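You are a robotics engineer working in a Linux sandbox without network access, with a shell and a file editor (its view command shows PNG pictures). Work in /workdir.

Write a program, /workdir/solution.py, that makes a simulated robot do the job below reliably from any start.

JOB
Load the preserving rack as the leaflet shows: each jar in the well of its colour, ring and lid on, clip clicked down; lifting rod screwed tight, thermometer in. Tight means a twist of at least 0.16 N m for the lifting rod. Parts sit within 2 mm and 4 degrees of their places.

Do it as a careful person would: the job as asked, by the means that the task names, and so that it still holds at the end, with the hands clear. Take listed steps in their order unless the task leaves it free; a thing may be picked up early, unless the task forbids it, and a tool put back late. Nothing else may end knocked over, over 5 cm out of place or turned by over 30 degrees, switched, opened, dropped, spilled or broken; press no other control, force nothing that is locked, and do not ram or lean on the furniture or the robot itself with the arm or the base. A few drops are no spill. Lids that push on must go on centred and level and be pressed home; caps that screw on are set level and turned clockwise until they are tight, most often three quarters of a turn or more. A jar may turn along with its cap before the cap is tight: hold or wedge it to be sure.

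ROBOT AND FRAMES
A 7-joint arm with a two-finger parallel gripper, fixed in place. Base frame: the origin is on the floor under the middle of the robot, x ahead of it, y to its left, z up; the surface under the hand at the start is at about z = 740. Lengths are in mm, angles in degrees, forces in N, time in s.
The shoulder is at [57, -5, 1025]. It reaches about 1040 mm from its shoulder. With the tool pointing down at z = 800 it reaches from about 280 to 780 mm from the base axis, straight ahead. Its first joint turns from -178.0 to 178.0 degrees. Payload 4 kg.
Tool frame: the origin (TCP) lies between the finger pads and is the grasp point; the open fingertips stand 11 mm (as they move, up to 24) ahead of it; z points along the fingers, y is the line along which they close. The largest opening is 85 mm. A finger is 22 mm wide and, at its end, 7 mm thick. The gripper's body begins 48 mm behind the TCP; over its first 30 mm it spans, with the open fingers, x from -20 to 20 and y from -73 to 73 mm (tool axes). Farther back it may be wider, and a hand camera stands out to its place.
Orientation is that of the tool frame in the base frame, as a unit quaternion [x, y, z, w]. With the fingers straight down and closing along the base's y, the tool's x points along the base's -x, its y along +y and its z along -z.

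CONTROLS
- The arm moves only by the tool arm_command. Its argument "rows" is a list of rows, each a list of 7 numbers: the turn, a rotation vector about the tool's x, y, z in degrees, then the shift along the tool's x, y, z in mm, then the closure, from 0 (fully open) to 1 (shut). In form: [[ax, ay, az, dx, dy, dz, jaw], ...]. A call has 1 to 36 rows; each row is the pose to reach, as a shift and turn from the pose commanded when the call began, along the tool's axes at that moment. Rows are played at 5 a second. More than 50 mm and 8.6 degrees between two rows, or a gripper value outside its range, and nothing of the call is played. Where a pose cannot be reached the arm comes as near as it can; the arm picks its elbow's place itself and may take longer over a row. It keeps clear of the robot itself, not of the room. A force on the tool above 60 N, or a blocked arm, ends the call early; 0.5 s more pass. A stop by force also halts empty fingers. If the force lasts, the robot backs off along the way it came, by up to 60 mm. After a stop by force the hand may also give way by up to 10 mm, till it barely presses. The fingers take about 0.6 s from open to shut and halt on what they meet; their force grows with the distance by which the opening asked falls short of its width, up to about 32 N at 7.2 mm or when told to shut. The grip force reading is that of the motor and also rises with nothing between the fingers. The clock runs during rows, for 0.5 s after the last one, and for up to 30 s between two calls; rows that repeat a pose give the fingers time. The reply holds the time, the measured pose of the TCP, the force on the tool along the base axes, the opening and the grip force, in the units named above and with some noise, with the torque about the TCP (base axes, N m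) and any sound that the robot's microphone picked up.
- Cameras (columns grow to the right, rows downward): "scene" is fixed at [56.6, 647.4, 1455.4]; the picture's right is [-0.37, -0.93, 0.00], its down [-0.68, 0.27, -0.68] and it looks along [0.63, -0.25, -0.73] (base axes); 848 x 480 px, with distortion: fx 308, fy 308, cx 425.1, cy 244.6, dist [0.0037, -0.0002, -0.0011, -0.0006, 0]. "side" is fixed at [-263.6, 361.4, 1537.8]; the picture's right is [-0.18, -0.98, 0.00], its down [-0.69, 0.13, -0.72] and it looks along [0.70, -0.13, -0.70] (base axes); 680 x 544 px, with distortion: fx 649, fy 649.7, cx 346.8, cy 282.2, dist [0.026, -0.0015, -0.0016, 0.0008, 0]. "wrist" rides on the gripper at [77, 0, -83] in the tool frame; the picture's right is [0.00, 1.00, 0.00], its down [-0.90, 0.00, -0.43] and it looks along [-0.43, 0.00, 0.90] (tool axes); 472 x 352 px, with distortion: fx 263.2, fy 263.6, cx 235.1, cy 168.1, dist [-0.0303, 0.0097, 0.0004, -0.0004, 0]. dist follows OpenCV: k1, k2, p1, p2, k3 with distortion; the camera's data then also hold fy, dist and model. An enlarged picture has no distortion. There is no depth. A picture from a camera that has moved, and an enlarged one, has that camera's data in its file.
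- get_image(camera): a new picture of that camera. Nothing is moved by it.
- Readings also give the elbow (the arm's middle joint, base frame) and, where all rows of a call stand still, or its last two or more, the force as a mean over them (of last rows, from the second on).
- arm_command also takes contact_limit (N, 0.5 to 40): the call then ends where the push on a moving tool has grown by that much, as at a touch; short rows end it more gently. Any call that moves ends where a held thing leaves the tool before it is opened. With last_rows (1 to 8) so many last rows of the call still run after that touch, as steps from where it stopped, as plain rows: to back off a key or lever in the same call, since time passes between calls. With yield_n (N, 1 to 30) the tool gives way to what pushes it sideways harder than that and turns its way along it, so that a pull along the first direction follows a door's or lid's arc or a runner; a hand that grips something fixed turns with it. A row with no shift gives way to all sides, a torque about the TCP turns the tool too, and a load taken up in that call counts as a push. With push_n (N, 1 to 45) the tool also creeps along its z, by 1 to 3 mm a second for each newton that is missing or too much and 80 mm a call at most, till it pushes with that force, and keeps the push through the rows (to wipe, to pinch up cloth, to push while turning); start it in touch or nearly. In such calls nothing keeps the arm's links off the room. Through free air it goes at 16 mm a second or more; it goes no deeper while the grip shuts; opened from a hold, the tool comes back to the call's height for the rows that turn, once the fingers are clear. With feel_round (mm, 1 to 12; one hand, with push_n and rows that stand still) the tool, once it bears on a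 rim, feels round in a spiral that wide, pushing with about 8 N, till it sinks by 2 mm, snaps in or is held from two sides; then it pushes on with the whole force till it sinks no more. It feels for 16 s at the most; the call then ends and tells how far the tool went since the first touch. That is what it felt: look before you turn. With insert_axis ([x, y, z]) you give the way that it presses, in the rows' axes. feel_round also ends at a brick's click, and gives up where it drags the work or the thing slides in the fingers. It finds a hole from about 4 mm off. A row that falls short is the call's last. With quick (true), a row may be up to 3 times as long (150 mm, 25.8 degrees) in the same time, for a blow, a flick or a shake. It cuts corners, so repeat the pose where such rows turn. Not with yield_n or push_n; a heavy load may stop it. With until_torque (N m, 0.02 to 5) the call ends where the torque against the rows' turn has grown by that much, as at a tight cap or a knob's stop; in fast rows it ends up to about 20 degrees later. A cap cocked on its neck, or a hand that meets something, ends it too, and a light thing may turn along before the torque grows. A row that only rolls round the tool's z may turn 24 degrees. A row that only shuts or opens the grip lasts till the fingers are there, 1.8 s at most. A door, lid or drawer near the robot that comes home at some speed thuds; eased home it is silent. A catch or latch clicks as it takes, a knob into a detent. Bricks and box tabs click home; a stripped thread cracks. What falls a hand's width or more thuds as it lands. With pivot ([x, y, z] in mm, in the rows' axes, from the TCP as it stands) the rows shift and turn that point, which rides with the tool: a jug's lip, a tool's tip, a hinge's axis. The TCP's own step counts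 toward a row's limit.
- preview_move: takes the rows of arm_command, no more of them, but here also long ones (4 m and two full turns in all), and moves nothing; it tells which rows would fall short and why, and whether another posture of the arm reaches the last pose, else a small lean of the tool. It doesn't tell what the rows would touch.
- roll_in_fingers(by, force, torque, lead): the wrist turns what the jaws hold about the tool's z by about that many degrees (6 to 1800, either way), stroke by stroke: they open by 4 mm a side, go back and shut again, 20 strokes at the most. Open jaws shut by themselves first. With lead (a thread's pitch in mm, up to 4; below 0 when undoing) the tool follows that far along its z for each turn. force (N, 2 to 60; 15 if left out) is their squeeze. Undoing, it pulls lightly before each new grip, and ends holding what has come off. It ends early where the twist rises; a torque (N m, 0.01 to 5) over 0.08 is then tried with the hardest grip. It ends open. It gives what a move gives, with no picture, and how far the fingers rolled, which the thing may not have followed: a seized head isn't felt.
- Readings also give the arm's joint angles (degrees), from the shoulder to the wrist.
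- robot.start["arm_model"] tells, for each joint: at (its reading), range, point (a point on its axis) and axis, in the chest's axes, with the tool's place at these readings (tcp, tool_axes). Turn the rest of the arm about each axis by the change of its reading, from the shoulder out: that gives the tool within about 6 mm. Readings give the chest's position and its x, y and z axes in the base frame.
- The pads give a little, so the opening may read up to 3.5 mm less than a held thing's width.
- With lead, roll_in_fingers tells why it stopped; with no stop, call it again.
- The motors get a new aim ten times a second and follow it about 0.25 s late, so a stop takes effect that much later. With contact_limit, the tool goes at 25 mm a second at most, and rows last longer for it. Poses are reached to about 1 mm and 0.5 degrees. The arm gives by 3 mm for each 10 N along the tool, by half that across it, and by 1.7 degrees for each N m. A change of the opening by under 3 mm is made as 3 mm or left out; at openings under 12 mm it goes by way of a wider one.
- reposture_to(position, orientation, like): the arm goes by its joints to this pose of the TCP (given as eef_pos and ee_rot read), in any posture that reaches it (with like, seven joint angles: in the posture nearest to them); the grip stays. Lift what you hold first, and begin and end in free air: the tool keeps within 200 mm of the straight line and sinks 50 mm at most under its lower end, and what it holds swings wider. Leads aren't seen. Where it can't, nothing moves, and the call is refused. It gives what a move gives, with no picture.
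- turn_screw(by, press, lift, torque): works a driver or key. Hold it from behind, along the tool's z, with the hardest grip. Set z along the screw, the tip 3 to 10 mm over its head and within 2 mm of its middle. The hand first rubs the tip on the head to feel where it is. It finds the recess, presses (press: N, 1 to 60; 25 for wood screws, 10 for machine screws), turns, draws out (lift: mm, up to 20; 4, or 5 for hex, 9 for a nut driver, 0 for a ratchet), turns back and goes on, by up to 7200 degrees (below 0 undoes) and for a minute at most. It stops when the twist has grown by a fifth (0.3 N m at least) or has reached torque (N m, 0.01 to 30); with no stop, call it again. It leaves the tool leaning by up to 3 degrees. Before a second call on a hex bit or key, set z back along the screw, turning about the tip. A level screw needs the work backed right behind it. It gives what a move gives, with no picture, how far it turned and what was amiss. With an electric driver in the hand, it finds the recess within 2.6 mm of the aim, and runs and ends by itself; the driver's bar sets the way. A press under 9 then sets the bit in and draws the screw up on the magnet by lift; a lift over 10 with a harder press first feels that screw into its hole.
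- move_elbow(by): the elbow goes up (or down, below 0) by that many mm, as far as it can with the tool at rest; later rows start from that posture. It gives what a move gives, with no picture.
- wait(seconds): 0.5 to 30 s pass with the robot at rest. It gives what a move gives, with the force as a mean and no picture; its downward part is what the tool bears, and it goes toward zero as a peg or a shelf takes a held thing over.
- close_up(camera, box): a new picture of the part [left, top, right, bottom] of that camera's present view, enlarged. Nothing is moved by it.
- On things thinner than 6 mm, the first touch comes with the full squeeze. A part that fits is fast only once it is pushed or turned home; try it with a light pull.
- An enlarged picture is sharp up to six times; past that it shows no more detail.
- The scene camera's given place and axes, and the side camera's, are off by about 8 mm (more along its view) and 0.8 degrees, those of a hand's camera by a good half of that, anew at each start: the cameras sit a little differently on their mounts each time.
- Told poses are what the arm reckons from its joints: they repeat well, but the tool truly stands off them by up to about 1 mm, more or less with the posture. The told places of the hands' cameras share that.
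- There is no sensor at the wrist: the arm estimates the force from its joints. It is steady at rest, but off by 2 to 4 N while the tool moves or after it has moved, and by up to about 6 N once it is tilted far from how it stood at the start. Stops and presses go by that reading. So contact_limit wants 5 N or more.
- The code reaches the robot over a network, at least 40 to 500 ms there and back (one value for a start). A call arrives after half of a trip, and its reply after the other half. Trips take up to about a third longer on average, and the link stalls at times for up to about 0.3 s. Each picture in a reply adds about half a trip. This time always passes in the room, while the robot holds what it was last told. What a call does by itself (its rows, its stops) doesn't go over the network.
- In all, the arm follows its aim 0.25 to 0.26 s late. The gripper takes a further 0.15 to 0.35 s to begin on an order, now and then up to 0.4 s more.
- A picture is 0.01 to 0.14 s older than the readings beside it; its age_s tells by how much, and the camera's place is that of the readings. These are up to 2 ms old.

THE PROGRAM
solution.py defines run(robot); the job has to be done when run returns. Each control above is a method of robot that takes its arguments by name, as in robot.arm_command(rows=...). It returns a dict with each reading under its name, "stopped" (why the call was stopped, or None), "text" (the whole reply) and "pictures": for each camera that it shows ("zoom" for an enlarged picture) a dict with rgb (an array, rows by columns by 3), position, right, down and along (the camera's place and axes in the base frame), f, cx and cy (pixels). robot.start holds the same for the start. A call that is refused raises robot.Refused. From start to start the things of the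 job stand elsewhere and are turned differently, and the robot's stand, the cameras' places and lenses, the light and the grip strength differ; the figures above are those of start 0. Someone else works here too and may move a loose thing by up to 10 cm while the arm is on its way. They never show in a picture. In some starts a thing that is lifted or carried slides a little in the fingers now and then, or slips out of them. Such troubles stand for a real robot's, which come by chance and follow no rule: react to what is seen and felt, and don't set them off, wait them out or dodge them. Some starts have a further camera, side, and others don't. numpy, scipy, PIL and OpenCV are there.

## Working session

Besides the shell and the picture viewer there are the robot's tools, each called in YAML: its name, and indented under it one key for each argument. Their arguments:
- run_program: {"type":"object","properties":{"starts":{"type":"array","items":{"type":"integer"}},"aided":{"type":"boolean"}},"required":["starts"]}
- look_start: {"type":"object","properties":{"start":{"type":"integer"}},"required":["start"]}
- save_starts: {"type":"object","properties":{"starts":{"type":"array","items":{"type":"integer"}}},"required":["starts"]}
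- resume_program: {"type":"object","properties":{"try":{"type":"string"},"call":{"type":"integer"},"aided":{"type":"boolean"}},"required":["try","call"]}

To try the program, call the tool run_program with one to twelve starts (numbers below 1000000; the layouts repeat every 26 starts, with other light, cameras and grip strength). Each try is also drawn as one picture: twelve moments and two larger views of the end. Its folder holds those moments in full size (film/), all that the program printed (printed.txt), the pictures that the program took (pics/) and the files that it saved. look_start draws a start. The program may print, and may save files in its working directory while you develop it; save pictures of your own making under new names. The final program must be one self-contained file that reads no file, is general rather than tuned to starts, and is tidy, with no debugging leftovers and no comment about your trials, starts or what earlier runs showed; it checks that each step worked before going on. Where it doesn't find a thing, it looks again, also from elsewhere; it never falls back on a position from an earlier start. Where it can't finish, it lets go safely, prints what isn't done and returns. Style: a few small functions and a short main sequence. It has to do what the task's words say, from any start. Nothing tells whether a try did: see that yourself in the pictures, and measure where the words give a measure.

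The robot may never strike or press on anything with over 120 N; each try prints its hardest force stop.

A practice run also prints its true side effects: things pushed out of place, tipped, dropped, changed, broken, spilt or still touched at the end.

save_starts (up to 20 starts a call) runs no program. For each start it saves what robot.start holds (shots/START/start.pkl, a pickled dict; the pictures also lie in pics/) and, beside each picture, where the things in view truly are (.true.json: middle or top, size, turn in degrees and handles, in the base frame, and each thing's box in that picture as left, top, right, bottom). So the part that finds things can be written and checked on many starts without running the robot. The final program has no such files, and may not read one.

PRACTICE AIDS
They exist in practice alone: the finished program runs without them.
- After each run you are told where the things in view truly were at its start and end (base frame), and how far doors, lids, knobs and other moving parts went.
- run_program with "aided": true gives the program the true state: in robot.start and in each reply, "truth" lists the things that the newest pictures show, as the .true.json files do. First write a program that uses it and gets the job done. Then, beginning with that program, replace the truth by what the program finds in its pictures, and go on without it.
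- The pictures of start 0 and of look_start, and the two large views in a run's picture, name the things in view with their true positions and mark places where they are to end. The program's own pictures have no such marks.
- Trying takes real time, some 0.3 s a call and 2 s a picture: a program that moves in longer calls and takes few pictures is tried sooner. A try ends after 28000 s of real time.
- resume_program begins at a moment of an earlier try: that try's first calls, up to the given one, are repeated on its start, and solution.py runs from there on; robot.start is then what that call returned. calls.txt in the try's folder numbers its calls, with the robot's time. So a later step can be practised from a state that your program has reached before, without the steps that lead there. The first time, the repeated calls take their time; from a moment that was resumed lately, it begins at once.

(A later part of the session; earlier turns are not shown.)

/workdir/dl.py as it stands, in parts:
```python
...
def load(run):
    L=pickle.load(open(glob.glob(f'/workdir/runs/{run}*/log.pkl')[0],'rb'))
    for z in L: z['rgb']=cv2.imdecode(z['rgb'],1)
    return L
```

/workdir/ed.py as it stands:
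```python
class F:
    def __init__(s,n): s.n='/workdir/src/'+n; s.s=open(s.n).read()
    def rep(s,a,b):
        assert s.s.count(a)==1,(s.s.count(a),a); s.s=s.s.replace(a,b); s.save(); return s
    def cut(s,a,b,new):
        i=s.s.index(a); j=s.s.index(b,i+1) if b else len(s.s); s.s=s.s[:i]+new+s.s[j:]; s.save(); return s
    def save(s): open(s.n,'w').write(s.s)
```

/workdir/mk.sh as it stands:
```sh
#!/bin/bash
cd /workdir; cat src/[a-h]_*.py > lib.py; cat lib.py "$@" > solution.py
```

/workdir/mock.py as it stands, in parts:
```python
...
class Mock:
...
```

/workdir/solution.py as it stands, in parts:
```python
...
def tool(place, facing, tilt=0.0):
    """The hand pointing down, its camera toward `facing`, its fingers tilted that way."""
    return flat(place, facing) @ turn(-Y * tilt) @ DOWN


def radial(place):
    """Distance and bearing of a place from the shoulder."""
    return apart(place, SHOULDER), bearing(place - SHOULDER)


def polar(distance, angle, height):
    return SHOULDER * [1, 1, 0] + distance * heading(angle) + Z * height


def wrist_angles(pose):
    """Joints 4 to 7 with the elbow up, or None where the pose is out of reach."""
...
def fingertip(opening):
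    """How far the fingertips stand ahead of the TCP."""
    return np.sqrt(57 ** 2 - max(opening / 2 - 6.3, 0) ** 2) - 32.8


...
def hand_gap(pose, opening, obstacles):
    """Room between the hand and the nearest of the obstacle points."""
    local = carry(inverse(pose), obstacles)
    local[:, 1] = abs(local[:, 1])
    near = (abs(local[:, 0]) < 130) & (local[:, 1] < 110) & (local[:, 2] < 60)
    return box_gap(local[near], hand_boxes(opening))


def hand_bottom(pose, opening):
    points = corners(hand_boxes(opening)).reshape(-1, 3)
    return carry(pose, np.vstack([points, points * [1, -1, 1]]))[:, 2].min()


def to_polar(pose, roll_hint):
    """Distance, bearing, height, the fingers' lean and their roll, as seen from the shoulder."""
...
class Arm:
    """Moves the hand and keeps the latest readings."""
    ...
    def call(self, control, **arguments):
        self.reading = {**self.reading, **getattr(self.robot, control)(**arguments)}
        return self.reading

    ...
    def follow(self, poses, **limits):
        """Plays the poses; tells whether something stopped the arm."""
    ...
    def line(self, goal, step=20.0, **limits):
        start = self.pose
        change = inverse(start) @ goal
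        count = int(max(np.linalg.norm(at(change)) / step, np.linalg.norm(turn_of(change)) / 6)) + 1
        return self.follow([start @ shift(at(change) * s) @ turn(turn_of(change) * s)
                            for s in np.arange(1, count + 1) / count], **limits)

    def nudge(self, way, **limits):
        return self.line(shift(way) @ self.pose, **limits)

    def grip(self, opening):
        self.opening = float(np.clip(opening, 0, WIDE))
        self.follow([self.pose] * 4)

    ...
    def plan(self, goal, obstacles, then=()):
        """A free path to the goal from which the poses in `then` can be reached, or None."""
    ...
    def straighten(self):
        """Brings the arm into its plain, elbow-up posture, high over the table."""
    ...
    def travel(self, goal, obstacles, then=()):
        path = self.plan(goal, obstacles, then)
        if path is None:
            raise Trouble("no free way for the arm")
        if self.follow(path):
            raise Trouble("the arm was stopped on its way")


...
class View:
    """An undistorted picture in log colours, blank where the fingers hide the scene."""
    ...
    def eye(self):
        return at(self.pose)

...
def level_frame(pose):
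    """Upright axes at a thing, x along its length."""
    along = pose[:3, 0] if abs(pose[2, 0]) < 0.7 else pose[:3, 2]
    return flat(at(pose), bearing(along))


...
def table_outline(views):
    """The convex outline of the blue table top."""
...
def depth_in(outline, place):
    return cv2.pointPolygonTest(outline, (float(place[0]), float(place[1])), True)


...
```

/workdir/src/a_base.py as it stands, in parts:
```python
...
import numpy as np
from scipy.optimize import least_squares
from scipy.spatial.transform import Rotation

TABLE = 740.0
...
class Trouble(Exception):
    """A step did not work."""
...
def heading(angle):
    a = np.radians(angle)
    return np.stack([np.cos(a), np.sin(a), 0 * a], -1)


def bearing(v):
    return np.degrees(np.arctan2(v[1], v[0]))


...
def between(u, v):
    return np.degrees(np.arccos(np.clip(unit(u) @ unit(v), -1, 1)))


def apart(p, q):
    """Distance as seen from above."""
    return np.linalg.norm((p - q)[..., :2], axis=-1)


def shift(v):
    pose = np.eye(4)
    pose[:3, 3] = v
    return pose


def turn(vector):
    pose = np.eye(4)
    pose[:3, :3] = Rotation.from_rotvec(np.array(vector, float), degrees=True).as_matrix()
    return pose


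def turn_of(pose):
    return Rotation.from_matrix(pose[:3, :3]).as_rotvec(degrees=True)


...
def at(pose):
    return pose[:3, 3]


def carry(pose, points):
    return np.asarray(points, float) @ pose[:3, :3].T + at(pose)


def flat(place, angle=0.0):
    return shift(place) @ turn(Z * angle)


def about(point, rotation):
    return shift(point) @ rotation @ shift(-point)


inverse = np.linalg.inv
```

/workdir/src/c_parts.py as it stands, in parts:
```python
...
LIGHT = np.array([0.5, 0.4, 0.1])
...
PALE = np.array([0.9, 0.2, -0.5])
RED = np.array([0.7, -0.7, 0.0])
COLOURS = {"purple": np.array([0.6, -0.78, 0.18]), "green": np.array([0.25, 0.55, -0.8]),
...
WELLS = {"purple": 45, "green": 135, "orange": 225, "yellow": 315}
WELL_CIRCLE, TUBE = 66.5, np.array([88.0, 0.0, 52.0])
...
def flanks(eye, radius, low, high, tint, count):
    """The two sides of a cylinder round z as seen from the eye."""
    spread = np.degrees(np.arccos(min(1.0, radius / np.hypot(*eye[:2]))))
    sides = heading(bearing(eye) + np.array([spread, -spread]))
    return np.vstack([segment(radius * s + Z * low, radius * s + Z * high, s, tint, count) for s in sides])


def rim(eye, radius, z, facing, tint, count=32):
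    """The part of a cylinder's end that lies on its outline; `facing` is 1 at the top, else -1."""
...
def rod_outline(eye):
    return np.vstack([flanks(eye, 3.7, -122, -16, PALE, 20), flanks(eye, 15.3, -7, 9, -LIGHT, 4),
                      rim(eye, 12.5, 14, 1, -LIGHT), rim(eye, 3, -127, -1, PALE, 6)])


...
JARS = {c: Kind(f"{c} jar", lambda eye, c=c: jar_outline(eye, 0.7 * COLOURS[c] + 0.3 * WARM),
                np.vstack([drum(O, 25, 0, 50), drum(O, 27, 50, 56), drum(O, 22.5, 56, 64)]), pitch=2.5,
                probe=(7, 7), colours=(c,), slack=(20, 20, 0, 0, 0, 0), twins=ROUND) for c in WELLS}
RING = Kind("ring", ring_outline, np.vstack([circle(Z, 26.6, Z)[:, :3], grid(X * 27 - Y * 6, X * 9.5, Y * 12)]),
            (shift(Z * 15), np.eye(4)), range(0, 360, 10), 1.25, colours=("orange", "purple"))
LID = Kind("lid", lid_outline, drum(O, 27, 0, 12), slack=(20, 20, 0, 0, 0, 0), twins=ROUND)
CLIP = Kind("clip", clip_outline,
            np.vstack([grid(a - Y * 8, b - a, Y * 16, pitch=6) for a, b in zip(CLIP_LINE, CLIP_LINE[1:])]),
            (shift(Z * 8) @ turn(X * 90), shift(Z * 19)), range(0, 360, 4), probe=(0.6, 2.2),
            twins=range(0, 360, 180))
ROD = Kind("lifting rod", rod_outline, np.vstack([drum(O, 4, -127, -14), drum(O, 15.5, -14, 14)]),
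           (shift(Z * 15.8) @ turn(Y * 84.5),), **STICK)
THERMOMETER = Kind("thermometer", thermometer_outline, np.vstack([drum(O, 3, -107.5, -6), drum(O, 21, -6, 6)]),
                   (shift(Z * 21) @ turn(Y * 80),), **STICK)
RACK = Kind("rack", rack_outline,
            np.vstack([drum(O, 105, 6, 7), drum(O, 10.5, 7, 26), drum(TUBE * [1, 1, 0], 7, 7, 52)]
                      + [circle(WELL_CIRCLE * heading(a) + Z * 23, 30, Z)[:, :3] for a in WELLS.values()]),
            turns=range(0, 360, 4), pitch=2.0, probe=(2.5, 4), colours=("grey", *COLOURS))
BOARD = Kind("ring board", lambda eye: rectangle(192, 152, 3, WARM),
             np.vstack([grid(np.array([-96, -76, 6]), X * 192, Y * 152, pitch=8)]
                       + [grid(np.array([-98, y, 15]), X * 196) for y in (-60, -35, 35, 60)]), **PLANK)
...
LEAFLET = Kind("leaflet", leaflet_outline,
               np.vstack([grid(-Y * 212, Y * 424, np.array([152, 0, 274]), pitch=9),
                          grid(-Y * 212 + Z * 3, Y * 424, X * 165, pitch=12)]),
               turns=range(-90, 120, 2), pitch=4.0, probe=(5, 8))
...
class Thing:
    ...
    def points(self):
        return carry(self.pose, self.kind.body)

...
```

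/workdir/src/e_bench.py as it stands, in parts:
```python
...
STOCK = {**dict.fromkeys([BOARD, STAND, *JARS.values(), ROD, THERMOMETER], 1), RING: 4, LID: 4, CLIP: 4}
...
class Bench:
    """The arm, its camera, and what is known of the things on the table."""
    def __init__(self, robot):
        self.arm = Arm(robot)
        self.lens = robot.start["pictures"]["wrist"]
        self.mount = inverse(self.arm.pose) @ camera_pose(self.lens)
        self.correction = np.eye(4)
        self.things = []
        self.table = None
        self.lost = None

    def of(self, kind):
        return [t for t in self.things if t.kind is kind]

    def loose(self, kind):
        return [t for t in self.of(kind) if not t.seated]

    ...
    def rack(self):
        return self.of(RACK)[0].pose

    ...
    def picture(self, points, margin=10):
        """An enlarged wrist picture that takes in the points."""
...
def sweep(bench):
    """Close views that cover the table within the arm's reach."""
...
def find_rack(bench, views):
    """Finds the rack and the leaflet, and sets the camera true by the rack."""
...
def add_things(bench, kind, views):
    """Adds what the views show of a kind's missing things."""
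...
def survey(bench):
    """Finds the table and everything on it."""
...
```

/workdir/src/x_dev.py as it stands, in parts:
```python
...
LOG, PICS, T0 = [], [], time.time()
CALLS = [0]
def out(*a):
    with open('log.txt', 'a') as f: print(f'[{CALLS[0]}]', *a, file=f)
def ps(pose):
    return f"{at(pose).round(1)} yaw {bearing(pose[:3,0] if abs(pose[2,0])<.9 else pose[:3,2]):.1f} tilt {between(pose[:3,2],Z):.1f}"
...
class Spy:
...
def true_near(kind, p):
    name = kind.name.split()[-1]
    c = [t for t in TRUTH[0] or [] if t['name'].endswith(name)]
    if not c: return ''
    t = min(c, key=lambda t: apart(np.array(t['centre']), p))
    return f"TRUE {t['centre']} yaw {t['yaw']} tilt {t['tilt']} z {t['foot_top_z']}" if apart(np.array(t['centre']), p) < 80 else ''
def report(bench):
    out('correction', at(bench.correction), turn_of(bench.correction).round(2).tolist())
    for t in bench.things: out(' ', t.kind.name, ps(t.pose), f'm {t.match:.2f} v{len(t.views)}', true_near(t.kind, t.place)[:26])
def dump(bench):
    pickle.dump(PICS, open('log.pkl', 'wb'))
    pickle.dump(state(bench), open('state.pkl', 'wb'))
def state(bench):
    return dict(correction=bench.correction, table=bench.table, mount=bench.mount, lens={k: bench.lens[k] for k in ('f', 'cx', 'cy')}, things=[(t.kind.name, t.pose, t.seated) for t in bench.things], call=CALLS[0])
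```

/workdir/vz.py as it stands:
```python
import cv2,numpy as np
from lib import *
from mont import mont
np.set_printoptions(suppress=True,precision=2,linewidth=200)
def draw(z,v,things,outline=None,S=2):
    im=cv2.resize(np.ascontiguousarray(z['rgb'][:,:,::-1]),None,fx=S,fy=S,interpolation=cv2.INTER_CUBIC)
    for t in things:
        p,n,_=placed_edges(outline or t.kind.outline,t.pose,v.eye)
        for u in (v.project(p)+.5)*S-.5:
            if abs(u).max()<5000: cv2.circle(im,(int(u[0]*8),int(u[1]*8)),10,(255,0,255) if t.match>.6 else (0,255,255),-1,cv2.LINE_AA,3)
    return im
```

View /workdir/tmp/m.png

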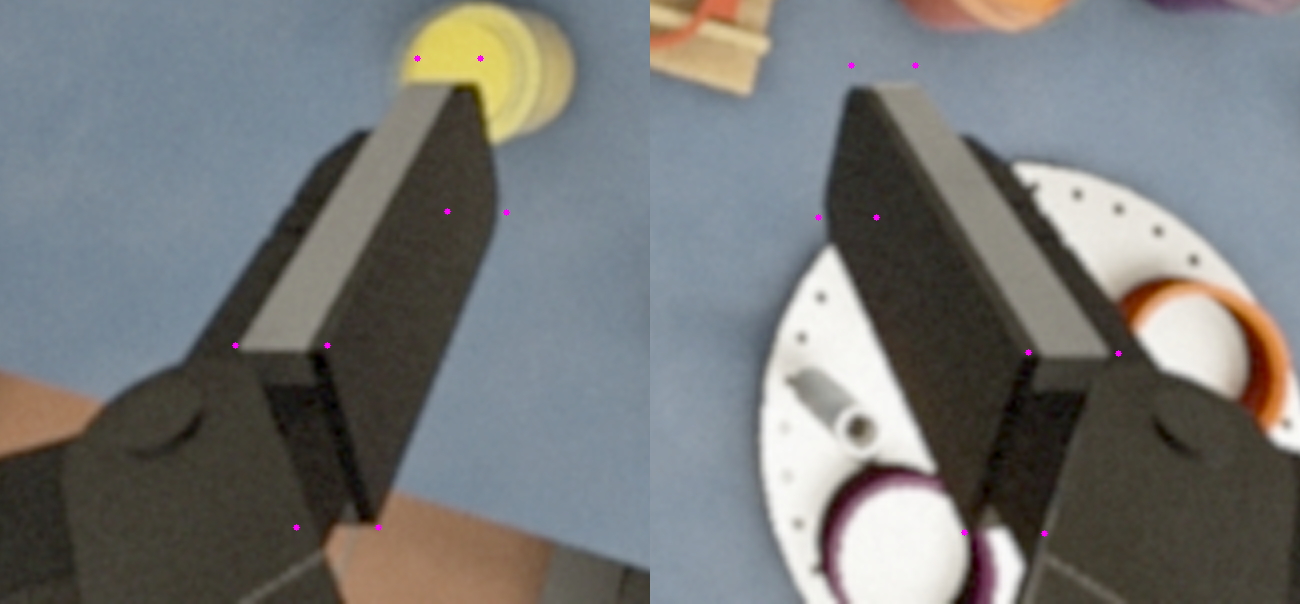

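```bash
cd /workdir; python - <<'E'
from ed import F
f=F('c_parts.py').rep("flanks(eye, 15.3, -7, 9, -LIGHT, 4)","flanks(eye, 15.3, -7, 9, BLACK, 4)").rep("rim(eye, 12.5, 14, 1, -LIGHT)","rim(eye, 12.5, 14, 1, BLACK)").rep("RED = np","BLACK = -0.35 * LIGHT\nRED = np").rep("probe=(7, 7)","probe=(11, 7)")
E
cat > src/f_hand.py <<'E'


# ---------------------------------------------------------------- choosing grasps and places

@dataclass
class Grasp:
    pose: np.ndarray                    # the hand, in the thing's frame
    opening: float
    width: float                        # what the fingers read when they hold it
    cost: float = 0.0
    gentle: bool = False


def pinch(place, facing, tilt, width):
    """The hand with the low end of its pads, shut to `width`, at a place."""
    x = -11 * np.clip(tilt / 40, -1, 1)
    lift = (11 - abs(x)) * abs(np.sin(np.radians(tilt)))
    return tool(place + Z * lift, facing, tilt) @ shift([-x, 0, -fingertip(width)])


def grasp_of(thing, hand, opening, width, cost=0.0, gentle=False):
    return Grasp(inverse(thing.pose) @ hand, opening, width, cost, gentle)


def jar_grasps(jar):
    return [grasp_of(jar, tool(carry(jar.pose, Z * 52), facing, tilt), opening, 53.5, tilt / 8 + cost)
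            for facing in ROUND for tilt in (0, 8, 16, 26) for opening, cost in ((74, 0), (63, 1))]


def lid_grasps(lid):
    return [grasp_of(lid, pinch(lid.place + Z * 2.5, facing, tilt, 54), opening, 53.5, tilt / 12 + cost)
            for facing in ROUND for tilt in (0, 10, 20, 30, 42) for opening, cost in ((70, 0), (62, 1))]


def tab_grasps(ring, depth, gentle):
    """The fingers stand on both sides of the tab, `depth` under its lower face."""
    hand = shift([39, 0, -depth]) @ pinch(O, 180, 0, 12)
    return [Grasp(about(X * 39, turn(X * lean) @ turn(Y * tilt)) @ hand, 19, 11, (abs(lean) + abs(tilt)) / 2, gentle)
            for lean in (0, -3, 3) for tilt in (0, -3, 3)]


def leg_grasps(clip, tilts, cost=0.0):
    """Across the legs of a clip that lies on its side; tilted from its hump toward its feet."""
    feet = bearing(-clip.pose[:3, 2])
    place = carry(clip.pose, Z * 2) - Z * 6.3
    return [grasp_of(clip, pinch(place, feet + back, tilt, 61), opening, 60, cost + extra + abs(tilt - tilts[0]) / 15)
            for back in ((0,) if tilts[0] else (0, 180)) for tilt in tilts for opening, extra in ((76, 0), (68, 1))]


def lying_clip_grasps(clip):
    along = bearing(clip.pose[:3, 0])
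    hump = carry(clip.pose, Z * 19) - Z * 5.5
    by_hump = [grasp_of(clip, pinch(hump, along + back, tilt, 2), 16, 1, 3 + tilt / 15)
               for back in (0, 180) for tilt in (0, 15, 30, 45)]
    return leg_grasps(clip, (0, 15, 30, 45, 55)) + by_hump


def turning_clip_grasps(clip):
    return leg_grasps(clip, (45, 40, 50))


def hump_grasps(clip):
    along = bearing(clip.pose[:3, 0])
    return [grasp_of(clip, pinch(carry(clip.pose, Z * 11), along + back, tilt, 16), 32, 16, abs(tilt) / 8)
            for back in (0, 180) for tilt in (0, 10, 20, 30)]


def shaft_grasps(stick):
    """From above or from a side, near the head where the stick's weight is."""
    along, grasps = stick.pose[:3, 2], []
    width = 8 if stick.kind is ROD else 6
    for down, roll, tilt, back in itertools.product((32, 48, 70), (0, -15, 15, -30, 30, -45, 45), (0, 15, 30, 45), (0, 180)):
        place = stick.place - along * down
        hand = tool(place, bearing(along) + back, tilt) @ shift([8 * tilt / 45, 0, 6 - fingertip(width)])
        grasps.append(grasp_of(stick, about(place, turn(along * roll)) @ hand, 22, width,
                               abs(roll) / 20 + tilt / 25 + (down - 32) / 12))
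    return grasps


def head_grasps(stick):
    """Over the head toward the tip, so that the same hand can hold the stick upright."""
    width, depth = (31, 8) if stick.kind is ROD else (42, 12)
    return [grasp_of(stick, tool(stick.place, bearing(-stick.pose[:3, 2]), tilt) @ shift(Z * (depth - fingertip(width))),
                     width + 16, width, abs(tilt - 45) / 10) for tilt in (45, 38, 52)]


def backed(hand):
    return hand @ shift(-Z * 72 / max(-hand[2, 2], 0.75))


def raised(hand, height=70):
    return shift(Z * height) @ hand


def awkwardness(hand, opening, obstacles):
    """The cost of having the hand at a thing, and of the ways there and back; infinite if it won't do."""
    if hand[2, 2] > -0.45 or wrist_angles(hand) is None:
        return np.inf
    poses = hand, backed(hand), raised(hand)
    cost = sum(map(strain, poses)) / 2
    if cost == np.inf or hand_bottom(hand, opening) < TABLE - 0.5:
        return np.inf
    near = obstacles[apart(obstacles, at(hand)) < 330]
    gap = min(hand_gap(pose, opening, near) for pose in (*poses, hand @ shift(-Z * 25)))
    return cost + max(0, 10 - gap) / 3 if gap > 1.5 else np.inf


def surroundings(bench, thing):
    """What the hand must keep off; it may touch the board that a ring lies on."""
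    return bench.obstacles(thing, *(bench.of(BOARD) if thing.kind is RING else ()))


def ranked_grasps(bench, thing, grasps):
    obstacles = surroundings(bench, thing)
    costs = [g.cost + awkwardness(thing.pose @ g.pose, g.opening, obstacles) for g in grasps]
    return [(c, g) for c, g in sorted(zip(costs, grasps), key=lambda pair: pair[0]) if c < np.inf]


def ranked_targets(bench, thing, grasp, targets, roll):
    """The targets, and their twins, at which the grasp can deliver the thing; the best first."""
    obstacles, found = surroundings(bench, thing), []
    for i, target in enumerate(targets):
        for pose in (target @ turn(Z * a) for a in thing.kind.twins):
            cost = awkwardness(pose @ grasp.pose, grasp.opening, obstacles)
            if cost < np.inf:
                found.append((cost + i / 10 + abs(wrist_angles(pose @ grasp.pose)[3] - roll) / 150, pose))
        if found and min(cost for cost, _ in found) < 1.5 + i / 8:
            break
    return sorted(found, key=lambda pair: pair[0])


def best_grasp(bench, thing, grasps, targets):
    """The least awkward grasp that serves for both taking and placing, with its cost."""
    best = np.inf, None
    for cost, grasp in ranked_grasps(bench, thing, grasps)[:25]:
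        if cost < best[0] - 0.7:
            placed = ranked_targets(bench, thing, grasp, targets, wrist_angles(thing.pose @ grasp.pose)[3])
            if placed and cost + placed[0][0] < best[0]:
                best = cost + placed[0][0], grasp
    return best


def free_spots(bench, thing):
    """Roomy places within easy reach, the best first."""
    nearest = cKDTree(bench.obstacles(thing)[:, :2])
    spots = [polar(r, a, TABLE) for r in range(380, 690, 25) for a in np.arange(-80, 110, 1500 / r)]
    room = [min(nearest.query(s[:2])[0], depth_in(bench.table, s) + 10, 110) for s in spots]
    worth = [r - apart(s, thing.place) / 25 - abs(radial(s)[0] - 540) / 10 for r, s in zip(room, spots)]
    chosen = []
    for i in np.argsort(worth)[::-1]:
        if room[i] > 45 and len(chosen) < 12 and all(apart(spots[i], s) > 55 for s in chosen):
            chosen.append(spots[i])
    return chosen


def free_poses(bench, thing, rest, next_grasps):
    """Poses on free table in which one of the next grasps will be easy."""
    nearest, found = cKDTree(bench.obstacles(thing)[:, :2]), []
    for i, spot in enumerate(free_spots(bench, thing)):
        for angle in range(0, 360, 30 if len(thing.kind.turns) > 1 else 360):
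            there = Thing(thing.kind, flat(spot, radial(spot)[1] + angle) @ rest)
            if (nearest.query(there.points[:, :2])[0].min() > 18
                    and min(depth_in(bench.table, p) for p in there.points[::7]) > 25):
                obstacles = surroundings(bench, thing)
                cost = min(g.cost + awkwardness(there.pose @ g.pose, g.opening, obstacles)
                           for g in next_grasps(there)[:4])
                found.append((cost + i / 5, there.pose))
    return [pose for cost, pose in sorted(found, key=lambda pair: pair[0])[:14] if cost < 8]


# ---------------------------------------------------------------- taking and setting down

def holds(arm, grasp):
    return grasp.width - 4.5 < arm.width < grasp.width + 3.5


def lose(bench, thing, place):
    """Forgets where a thing is, so that it will be looked for round the place."""
    bench.things.remove(thing)
    bench.lost = thing.kind, place * [1, 1, 0] + Z * TABLE
    raise Trouble(f"the {thing.kind.name} is not where it was")


def look_again(bench, thing, slack=None):
    """Updates a thing's pose from a new picture; tells how far it was off."""
    view = bench.picture(thing.points)
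    seen = fit(thing.kind, thing.pose, [view], 5, slack)
    if seen.match < 0.4:
        lose(bench, thing, thing.place)
    if thing.views and apart(seen.place, thing.place) < 4:
        seen = fit(thing.kind, seen.pose, [view] * 3 + thing.views, 2, slack)
    off = np.linalg.norm(seen.points - thing.points, axis=1).max()
    thing.pose, thing.match, thing.views = seen.pose, seen.match, [view]
    return off


def take(bench, thing, grasp):
    """Goes over the thing, looks at it once more, grips it and lifts it."""
    arm = bench.arm
    for _ in range(3):
        arm.opening = grasp.opening
        hand = thing.pose @ grasp.pose
        arm.travel(backed(hand), bench.obstacles(), then=[hand, raised(hand)])
        if look_again(bench, thing) < 6:
            break
    hand = thing.pose @ grasp.pose
    if awkwardness(hand, grasp.opening, surroundings(bench, thing)) == np.inf:
        raise Trouble(f"no room to grip the {thing.kind.name}")
    arm.line(hand @ shift(-Z * 34))
    touched = arm.line(hand @ shift(-Z * 8), contact_limit=8)
    if touched or arm.line(hand @ shift(Z * 2 * grasp.gentle), contact_limit=6):
        if np.linalg.norm(at(arm.pose) - at(hand)) > 3.5:
            raise Trouble(f"the hand met something at the {thing.kind.name}")
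    arm.grip(9.5 if grasp.gentle else 0)
    if not holds(arm, grasp):
        arm.grip(grasp.opening)
        raise Trouble(f"the fingers missed the {thing.kind.name}")
    sideways = Y * at(inverse(arm.pose) @ hand)[1]
    arm.load = Thing(thing.kind, inverse(arm.pose @ shift(sideways)) @ thing.pose)
    bench.held = thing, grasp
    arm.line(raised(arm.pose, 4 if grasp.gentle else 70), 10)


def regauge(bench):
    """Measures how the thing sits in the fingers now."""
    arm, (thing, grasp) = bench.arm, bench.held
    if not holds(arm, grasp):
        raise Trouble(f"the {thing.kind.name} slipped out")
    expected = Thing(thing.kind, arm.pose @ arm.load.pose)
    view = bench.picture(expected.points)
    seen = fit(thing.kind, expected.pose, [view], 5, (4, 0.4, 3, 0.7, 5, 0.7), arm.pose @ shift(Z * 15))
    if seen.match > 0.45:
        arm.load.pose = inverse(arm.pose) @ seen.pose


def bring(bench, targets, height=45):
    """Carries the thing over one of the targets and tells which."""
    arm, (thing, grasp) = bench.arm, bench.held
    for _, target in ranked_targets(bench, thing, grasp, targets, arm.reading["joint angles"][6])[:6]:
        hand = target @ inverse(arm.load.pose)
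        path = arm.plan(raised(hand, height), bench.obstacles(thing), then=[hand])
        if path:
            if arm.follow(path):
                raise Trouble(f"the arm was stopped with the {thing.kind.name}")
            regauge(bench)
            return target
    raise Trouble(f"no way to bring the {thing.kind.name} to its place")


def lower(bench, target, entry=3.0):
    """Lowers the thing till it bears on something; tells how much too high it is then."""
    arm = bench.arm
    hand = target @ inverse(arm.load.pose)
    arm.line(raised(hand, entry + 12), 10)
    if not arm.line(raised(hand, entry + 2), contact_limit=7):
        arm.line(raised(hand, -6), contact_limit=6)
    return arm.pose[2, 3] - hand[2, 3]


def let_go(bench, pose=None):
    """Opens the fingers and draws the hand back."""
    arm, (thing, grasp) = bench.arm, bench.held
    thing.pose, thing.views = arm.pose @ arm.load.pose if pose is None else pose, []
    arm.load = bench.held = None
    arm.grip(grasp.opening)
    arm.line(backed(arm.pose), 15)


def settled(bench, target):
    """The target, moved level to where the held thing is."""
    return shift((at(bench.arm.pose @ bench.arm.load.pose) - at(target)) * [1, 1, 0]) @ target


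def set_down(bench, targets):
    target = bring(bench, targets)
    if lower(bench, target) > 6:
        raise Trouble("the place to set it down is not free")
    let_go(bench, settled(bench, target))


def is_covered(bench, thing):
    """Whether a stick lies on or over the thing."""
    for stick in bench.loose(ROD) + bench.loose(THERMOMETER):
        if stick is not thing:
            distance, nearest = cKDTree(thing.points[:, :2]).query(stick.points[:, :2])
            under = thing.points[nearest[distance < 5], 2].max(initial=0)
            if (stick.points[distance < 5, 2] > under).any():
                return True
    return False


def take_one(bench, things, grasps_of, targets_of):
    """Takes the handiest of the things and tells its targets; None where none can be taken."""
    best = np.inf, None
    for thing in sorted(things, key=lambda t: radial(t.place)[0]):
        if best[0] > 3 and not is_covered(bench, thing):
            targets = targets_of(thing)
            cost, grasp = best_grasp(bench, thing, grasps_of(thing), targets)
            if cost < best[0]:
                best = cost, (thing, grasp, targets)
    if best[1] is None:
        return None
    thing, grasp, targets = best[1]
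    take(bench, thing, grasp)
    return targets
E
cat > src/g_job.py <<'E'


# ---------------------------------------------------------------- the job

def lay_aside(bench, things):
    """Lays one of the things on free table, turned for the grasp that it needs next."""
    kind = things[0].kind
    first, then = {CLIP: (lying_clip_grasps, turning_clip_grasps), LID: (lid_grasps, lid_grasps)}.get(
        kind, (shaft_grasps, head_grasps))
    targets = take_one(bench, things, first, lambda t: free_poses(bench, t, kind.rests[0], then))
    if targets:
        set_down(bench, targets)
    return bool(targets)


def make_room(bench, things):
    """Moves away what lies nearest to things that can't be taken."""
    others = [t for kind in (ROD, THERMOMETER, LID, CLIP) for t in bench.loose(kind)
              if t not in things and not is_upright(t)]
    gaps = {t: min(cKDTree(t.points).query(thing.points)[0].min() for thing in things) for t in others}
    if not any(gaps[t] < 70 and lay_aside(bench, [t]) for t in sorted(others, key=gaps.get)):
        raise Trouble(f"no {things[0].kind.name} can be taken")


def is_upright(thing):
    return thing.kind is not LID and between(thing.pose[:3, 2], Z) < 25


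def in_stock(bench, kind):
    """The loose things of a kind; looks over the table again where none is known."""
    if not bench.loose(kind):
        add_things(bench, kind, sweep(bench))
    if not bench.loose(kind):
        raise Trouble(f"no {kind.name} was found")
    return bench.loose(kind)


def fetch(bench, kind, grasps_of, target):
    while not take_one(bench, in_stock(bench, kind), grasps_of, lambda thing: [target]):
        make_room(bench, bench.loose(kind))
    return bench.held[0]


def confirm(bench, thing, target, slack, within=2.0):
    """Looks at a thing that was let go and marks it as seated if it is."""
    look_again(bench, thing, slack)
    off = min(np.linalg.norm(carry(target @ turn(Z * a), thing.kind.body) - thing.points, axis=1).max()
              for a in thing.kind.twins) if len(thing.kind.twins) < 3 else np.linalg.norm(thing.place - at(target))
    if off > within:
        raise Trouble(f"the {thing.kind.name} sits {off:.1f} mm off")
    thing.seated = True


def on_jar(bench, colour, height, angle=0.0):
    jar = bench.of(JARS[colour])[0]
    return flat(jar.place + Z * height, bearing(bench.rack[:3, 0]) + angle)


def seat_jar(bench, colour):
    well = bench.rack @ shift(WELL_CIRCLE * heading(WELLS[colour]) + Z * 7)
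    jar = fetch(bench, JARS[colour], jar_grasps, well)
    target = bring(bench, [well])
    if lower(bench, target, 16) > 3:
        raise Trouble("the jar does not go into its well")
    let_go(bench, settled(bench, target))
    jar.seated = True
    bench.picture(jar.points)


def overhangs(bench, ring):
    return abs(ring.pose[:3, 0] @ bench.of(BOARD)[0].pose[:3, 0]) < 0.35


def turn_ring(bench):
    """Turns a ring on its rails, so that the fingers can reach down past its tab."""
    def crosswise(ring):
        return [about(ring.place, turn(Z * a)) @ ring.pose for a in (90, -90)]

    targets = take_one(bench, in_stock(bench, RING), lambda r: tab_grasps(r, 0, True), crosswise)
    if not targets:
        raise Trouble("no ring can be taken")
    arm, (ring, grasp) = bench.arm, bench.held
    target = ranked_targets(bench, ring, grasp, targets, arm.reading["joint angles"][6])[0][1]
    angle, start = turn_of(target @ inverse(ring.pose))[2], arm.pose
    arm.follow([about(ring.place, turn(Z * angle * s)) @ start for s in np.linspace(0, 1, 19)[1:]])
    arm.nudge(-Z * 3)
    let_go(bench, target)


def seat_ring(bench, colour):
    target = on_jar(bench, colour, 56, 0 if colour in ("purple", "yellow") else 180)
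    if not any(overhangs(bench, ring) for ring in in_stock(bench, RING)):
        turn_ring(bench)
    ready = [ring for ring in bench.loose(RING) if overhangs(bench, ring)]
    if not take_one(bench, ready, lambda r: tab_grasps(r, 7, False), lambda ring: [target]):
        raise Trouble("the ring can't be taken")
    ring = bench.held[0]
    hand = bring(bench, [target]) @ inverse(bench.arm.load.pose)
    for height in (22, 11, 0.8):
        bench.arm.line(raised(hand, height), 5)
    let_go(bench)
    confirm(bench, ring, target, (3, 3, 2, 3, 3, 5), 3)


def seat_lid(bench, colour):
    target = on_jar(bench, colour, 58)
    lid = fetch(bench, LID, lid_grasps, target)
    target = bring(bench, [target])
    if lower(bench, target, 6) > 2.5:
        raise Trouble("the lid does not go on")
    bench.arm.nudge(-Z * 4)
    bench.arm.nudge(Z * 3)
    let_go(bench, settled(bench, target))
    confirm(bench, lid, target, (3, 3, 2, 3, 3, 0))


def stand_clip_up(bench):
    """Turns a clip from its side onto its feet; lays it handier first where that is needed."""
    clips = in_stock(bench, CLIP)
    targets = take_one(bench, clips, turning_clip_grasps, lambda c: free_poses(bench, c, CLIP.rests[1], hump_grasps))
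    if targets:
        set_down(bench, targets)
    elif not lay_aside(bench, clips):
        make_room(bench, clips)


def press_home(bench, place):
    """Presses straight down in steps till the snap is heard."""
    arm = bench.arm
    free = arm.reading["force"][2]
    for _ in range(12):
        arm.nudge((place - at(arm.pose)) * [0.7, 0.7, 0] - Z * 3.5)
        if "snap" in arm.reading["text"]:
            return True
        if arm.reading["force"][2] - free > 34:
            break
    return False


def seat_clip(bench, colour):
    target = on_jar(bench, colour, 63, 90)
    while not take_one(bench, list(filter(is_upright, in_stock(bench, CLIP))), hump_grasps, lambda clip: [target]):
        stand_clip_up(bench)
    arm, clip = bench.arm, bench.held[0]
    target = bring(bench, [target], 55)
    if lower(bench, target, 26) > 4:
        raise Trouble("the clip does not go over the lid")
    level = arm.pose
    snapped = press_home(bench, at(target @ inverse(arm.load.pose)))
    arm.nudge(Z * max(arm.reading["force"][2] - 3, 0) * 0.55)
    let_go(bench, target)
    if not snapped:
        raise Trouble("the clip did not click")
    clip.seated = True
    bench.picture(clip.points)


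def insert_stick(bench, kind, target, depth):
    """Takes a stick by its head, turns it upright and lowers its tip `depth` into a hole."""
    while not take_one(bench, in_stock(bench, kind), head_grasps, lambda stick: [target]):
        if not lay_aside(bench, bench.loose(kind)):
            make_room(bench, bench.loose(kind))
    target = bring(bench, [target], depth + 20)
    return target, lower(bench, target, depth)


def seat_rod(bench):
    arm = bench.arm
    target, high = insert_stick(bench, ROD, bench.rack @ shift(Z * (26 + 127 - 2.2)), 2.2)
    rod = bench.held[0]
    if high > 1.5:
        raise Trouble("the rod did not find its thread")
    arm.nudge(-Z * 4)
    let_go(bench, target)
    hand = tool(rod.place + Z * 9, radial(rod.place)[1])
    arm.opening = 50
    arm.travel(backed(hand), bench.obstacles())
    bench.picture(rod.points)
    arm.line(raised(hand, 25))
    arm.line(hand, contact_limit=8)
    for _ in range(6):
        text = arm.call("roll_in_fingers", by=720, force=15, torque=0.25, lead=1.5)["text"]
        if "rose to the torque" in text:
            break
    arm.grip(50)
    arm.line(backed(arm.pose))
    if "rose to the torque" not in text:
        raise Trouble("the rod did not come tight")
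    rod.seated = True


def seat_thermometer(bench):
    target, high = insert_stick(bench, THERMOMETER, bench.rack @ shift(TUBE + Z * (107.5 - 45)), 45)
    thermometer = bench.held[0]
    if high > 30:
        raise Trouble("the thermometer did not find its tube")
    let_go(bench)
    thermometer.seated = True
    bench.picture(thermometer.points)


def recover(bench):
    raise Trouble("no recovery yet")


def steps():
    """The leaflet's order."""
    others = ("green", "purple", "yellow")
    return ([(seat_jar, c) for c in WELLS] + [(step, "orange") for step in (seat_ring, seat_lid, seat_clip)]
            + [(step, c) for step in (seat_ring, seat_lid, seat_clip) for c in others]
            + [(seat_rod,), (seat_thermometer,)])
E
python - <<'E'
from ed import F
F('a_base.py').rep("from scipy.optimize import least_squares\n","from scipy.spatial import cKDTree\n")
F('e_bench.py').rep("        self.lost = None\n","        self.held = None                # the thing in the fingers, and the grasp\n        self.lost = None                # the kind of a thing that went missing, and where\n")
f=F('x_dev.py')
f.s+='''
_fit = fit
def fit(kind, pose, views, *a, **k):
    t = _fit(kind, pose, views, *a, **k)
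    who = traceback.extract_stack()[-2].name
    if who not in ('locate', 'find_rack'):
        d = inverse(k.get('frame', a[2] if len(a) > 2 else level_frame(pose)))
        e = d @ t.pose @ inverse(pose) @ inverse(d)
        PICS[views[0].n]['fits'].append((kind.name, pose, t.pose, t.match))
        out(f'  {who} #{views[0].n} {kind.name} m {t.match:.2f} d', at(e), turn_of(e), ps(t.pose), true_near(kind, t.place) if len(views) == 1 else '')
    return t
_take = take
def take(bench, thing, grasp):
    h = thing.pose @ grasp.pose
    out('take', thing.kind.name, 'polar', to_polar(h, 0).round(), 'open', grasp.opening, 'cost', round(grasp.cost, 1), f't {time.time()-T0:.0f}')
    _take(bench, thing, grasp); out('  width', bench.arm.width)
_lower = lower
def lower(bench, target, *a):
    h = _lower(bench, target, *a); hand = target @ inverse(bench.arm.load.pose)
    out('  lower', to_polar(hand, 0).round(), 'err', at(bench.arm.pose) - at(hand), turn_of(inverse(hand) @ bench.arm.pose)); return h
STATES = {}
KINDS = {k.name: k for k in (*STOCK, RACK, LEAFLET)}
def restore(robot, s):
    b = Bench.__new__(Bench); b.arm = Arm(robot); b.lens = dict(s['lens'], rgb=np.zeros((352, 472, 3))); b.mount = s['mount']; b.correction = s['correction']; b.table = s['table']
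    b.held = b.lost = None; b.things = [Thing(KINDS[n], p, seated=d) for n, p, d in s['things']]; CALLS[0] = s['call']; return b
'''
f.save()
E
cat > src/x_run.py <<'E'
def run(robot):
    bench = restore(Spy(robot), RESUME) if RESUME else Bench(Spy(robot))
    try:
        if not RESUME: survey(bench); report(bench)
        for i, (step, *a) in list(enumerate(steps()))[FIRST:LAST]:
            STATES[i] = state(bench); out('STEP', i, step.__name__, *a)
            step(bench, *a)
        STATES[i + 1] = state(bench)
    except Trouble as e: print('TROUBLE', e); out('TROUBLE', e)
    finally:
        dump(bench); pickle.dump(STATES, open('states.pkl', 'wb')); out('real', time.time() - T0)
E
cat > dev.py <<'E'
"dev.py [RUN STEP] [LAST]: builds solution.py for a whole try or for a resume"
import sys,os,pickle,glob,base64,zlib
a=sys.argv[1:]; last=int(a.pop()) if len(a)%2 else 99
os.system('./mk.sh src/x_dev.py src/x_run.py')
with open('solution.py','a') as f:
    if a:
        d=glob.glob(f'runs/{a[0]}*')[0]; s=pickle.load(open(d+'/states.pkl','rb'))[int(a[1])]
        f.write(f"import base64\nRESUME=pickle.loads(base64.b64decode({base64.b64encode(pickle.dumps(s))}))\nFIRST,LAST={a[1]},{last}\n"); print('resume',os.path.basename(d),'call',s['call'])
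    else: f.write(f'RESUME=None\nFIRST,LAST=0,{last}\n')
E
python dev.py; python -m pyflakes solution.py 2>&1 | head; cat > t3.py <<'E'
from vz import *; from dl import *; import time, lib, pickle, mock, solution as S
L=load('017'); V=[S.View(z,z['tool'],z['width'],np.eye(4)) for z in L]
sub=lambda n:[v for v,z in zip(V,L) if z['name']==n]
b=S.Bench(mock.Mock(12,S)); b.table=table_outline(sub('wide')+sub('tile')); cal=iter(sub('cal')); b.look=lambda *a,**k:[v for v in [next(cal,None)] if v]
views=sub('tile'); S.find_rack(b,views)
for k in S.STOCK: S.add_things(b,k,views)
pickle.dump(S.state(b),open('tmp/s12.pkl','wb'))
E
python t3.py; cat > t4.py <<'E'
"dry run of the planning with a mock robot"
import sys,pickle,time,os,mock,numpy as np, solution as S
def dry(s,n=12,verbose=True):
    m=mock.Mock(n,S); b=S.restore(m,s); b.arm.straighten()
    S.look_again=lambda *a:0; S.regauge=lambda b:0; S.holds=lambda *a:True; b.picture=lambda *a:None; S.confirm=lambda b,t,*a:setattr(t,'seated',True); S.press_home=lambda *a:True
    m.roll_in_fingers=lambda **k:{'text':'rose to the torque'}
    S.out=lambda *a:print(*a) if verbose and a[0] in('take','STEP','  lower') else 0
    for step,*a in S.steps():
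        S.out('STEP',step.__name__,*a); step(b,*a)
if __name__=='__main__': dry(pickle.load(open('tmp/s12.pkl','rb')))
E
time python t4.py | cut -c1-110 | tr -s ' '
```

```text
python3.13: No module named pyflakesTraceback (most recent call last):
  File "/workdir/t3.py", line 2, in <module>
    L=load('017'); V=[S.View(z,z['tool'],z['width'],np.eye(4)) for z in L]
                      ~~~~~~^^^^^^^^^^^^^^^^^^^^^^^^^^^^^^^^^^
  File "/workdir/solution.py", line 1384, in view_init
    z.update(rgb=cv2.imencode('.png', picture['rgb'])[1], tool=hand, width=opening, correction=correction, call=CALLS[0], name=traceback.extract_stack()[-3].name, fits=[], truth=TRUTH[0]); PICS.append(z)
                                                                                                                               ~~~~~~~~~~~~~~~~~~~~~~~~~^^^^
IndexError: list index out of range
Traceback (most recent call last):
  File "/workdir/t4.py", line 10, in <module>
    if __name__=='__main__': dry(pickle.load(open('tmp/s12.pkl','rb')))
                                             ~~~~^^^^^^^^^^^^^^^^^^^^
FileNotFoundError: [Errno 2] No such file or directory: 'tmp/s12.pkl'

real	0m0.311s
user	0m0.479s
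sys	0m0.032s
```

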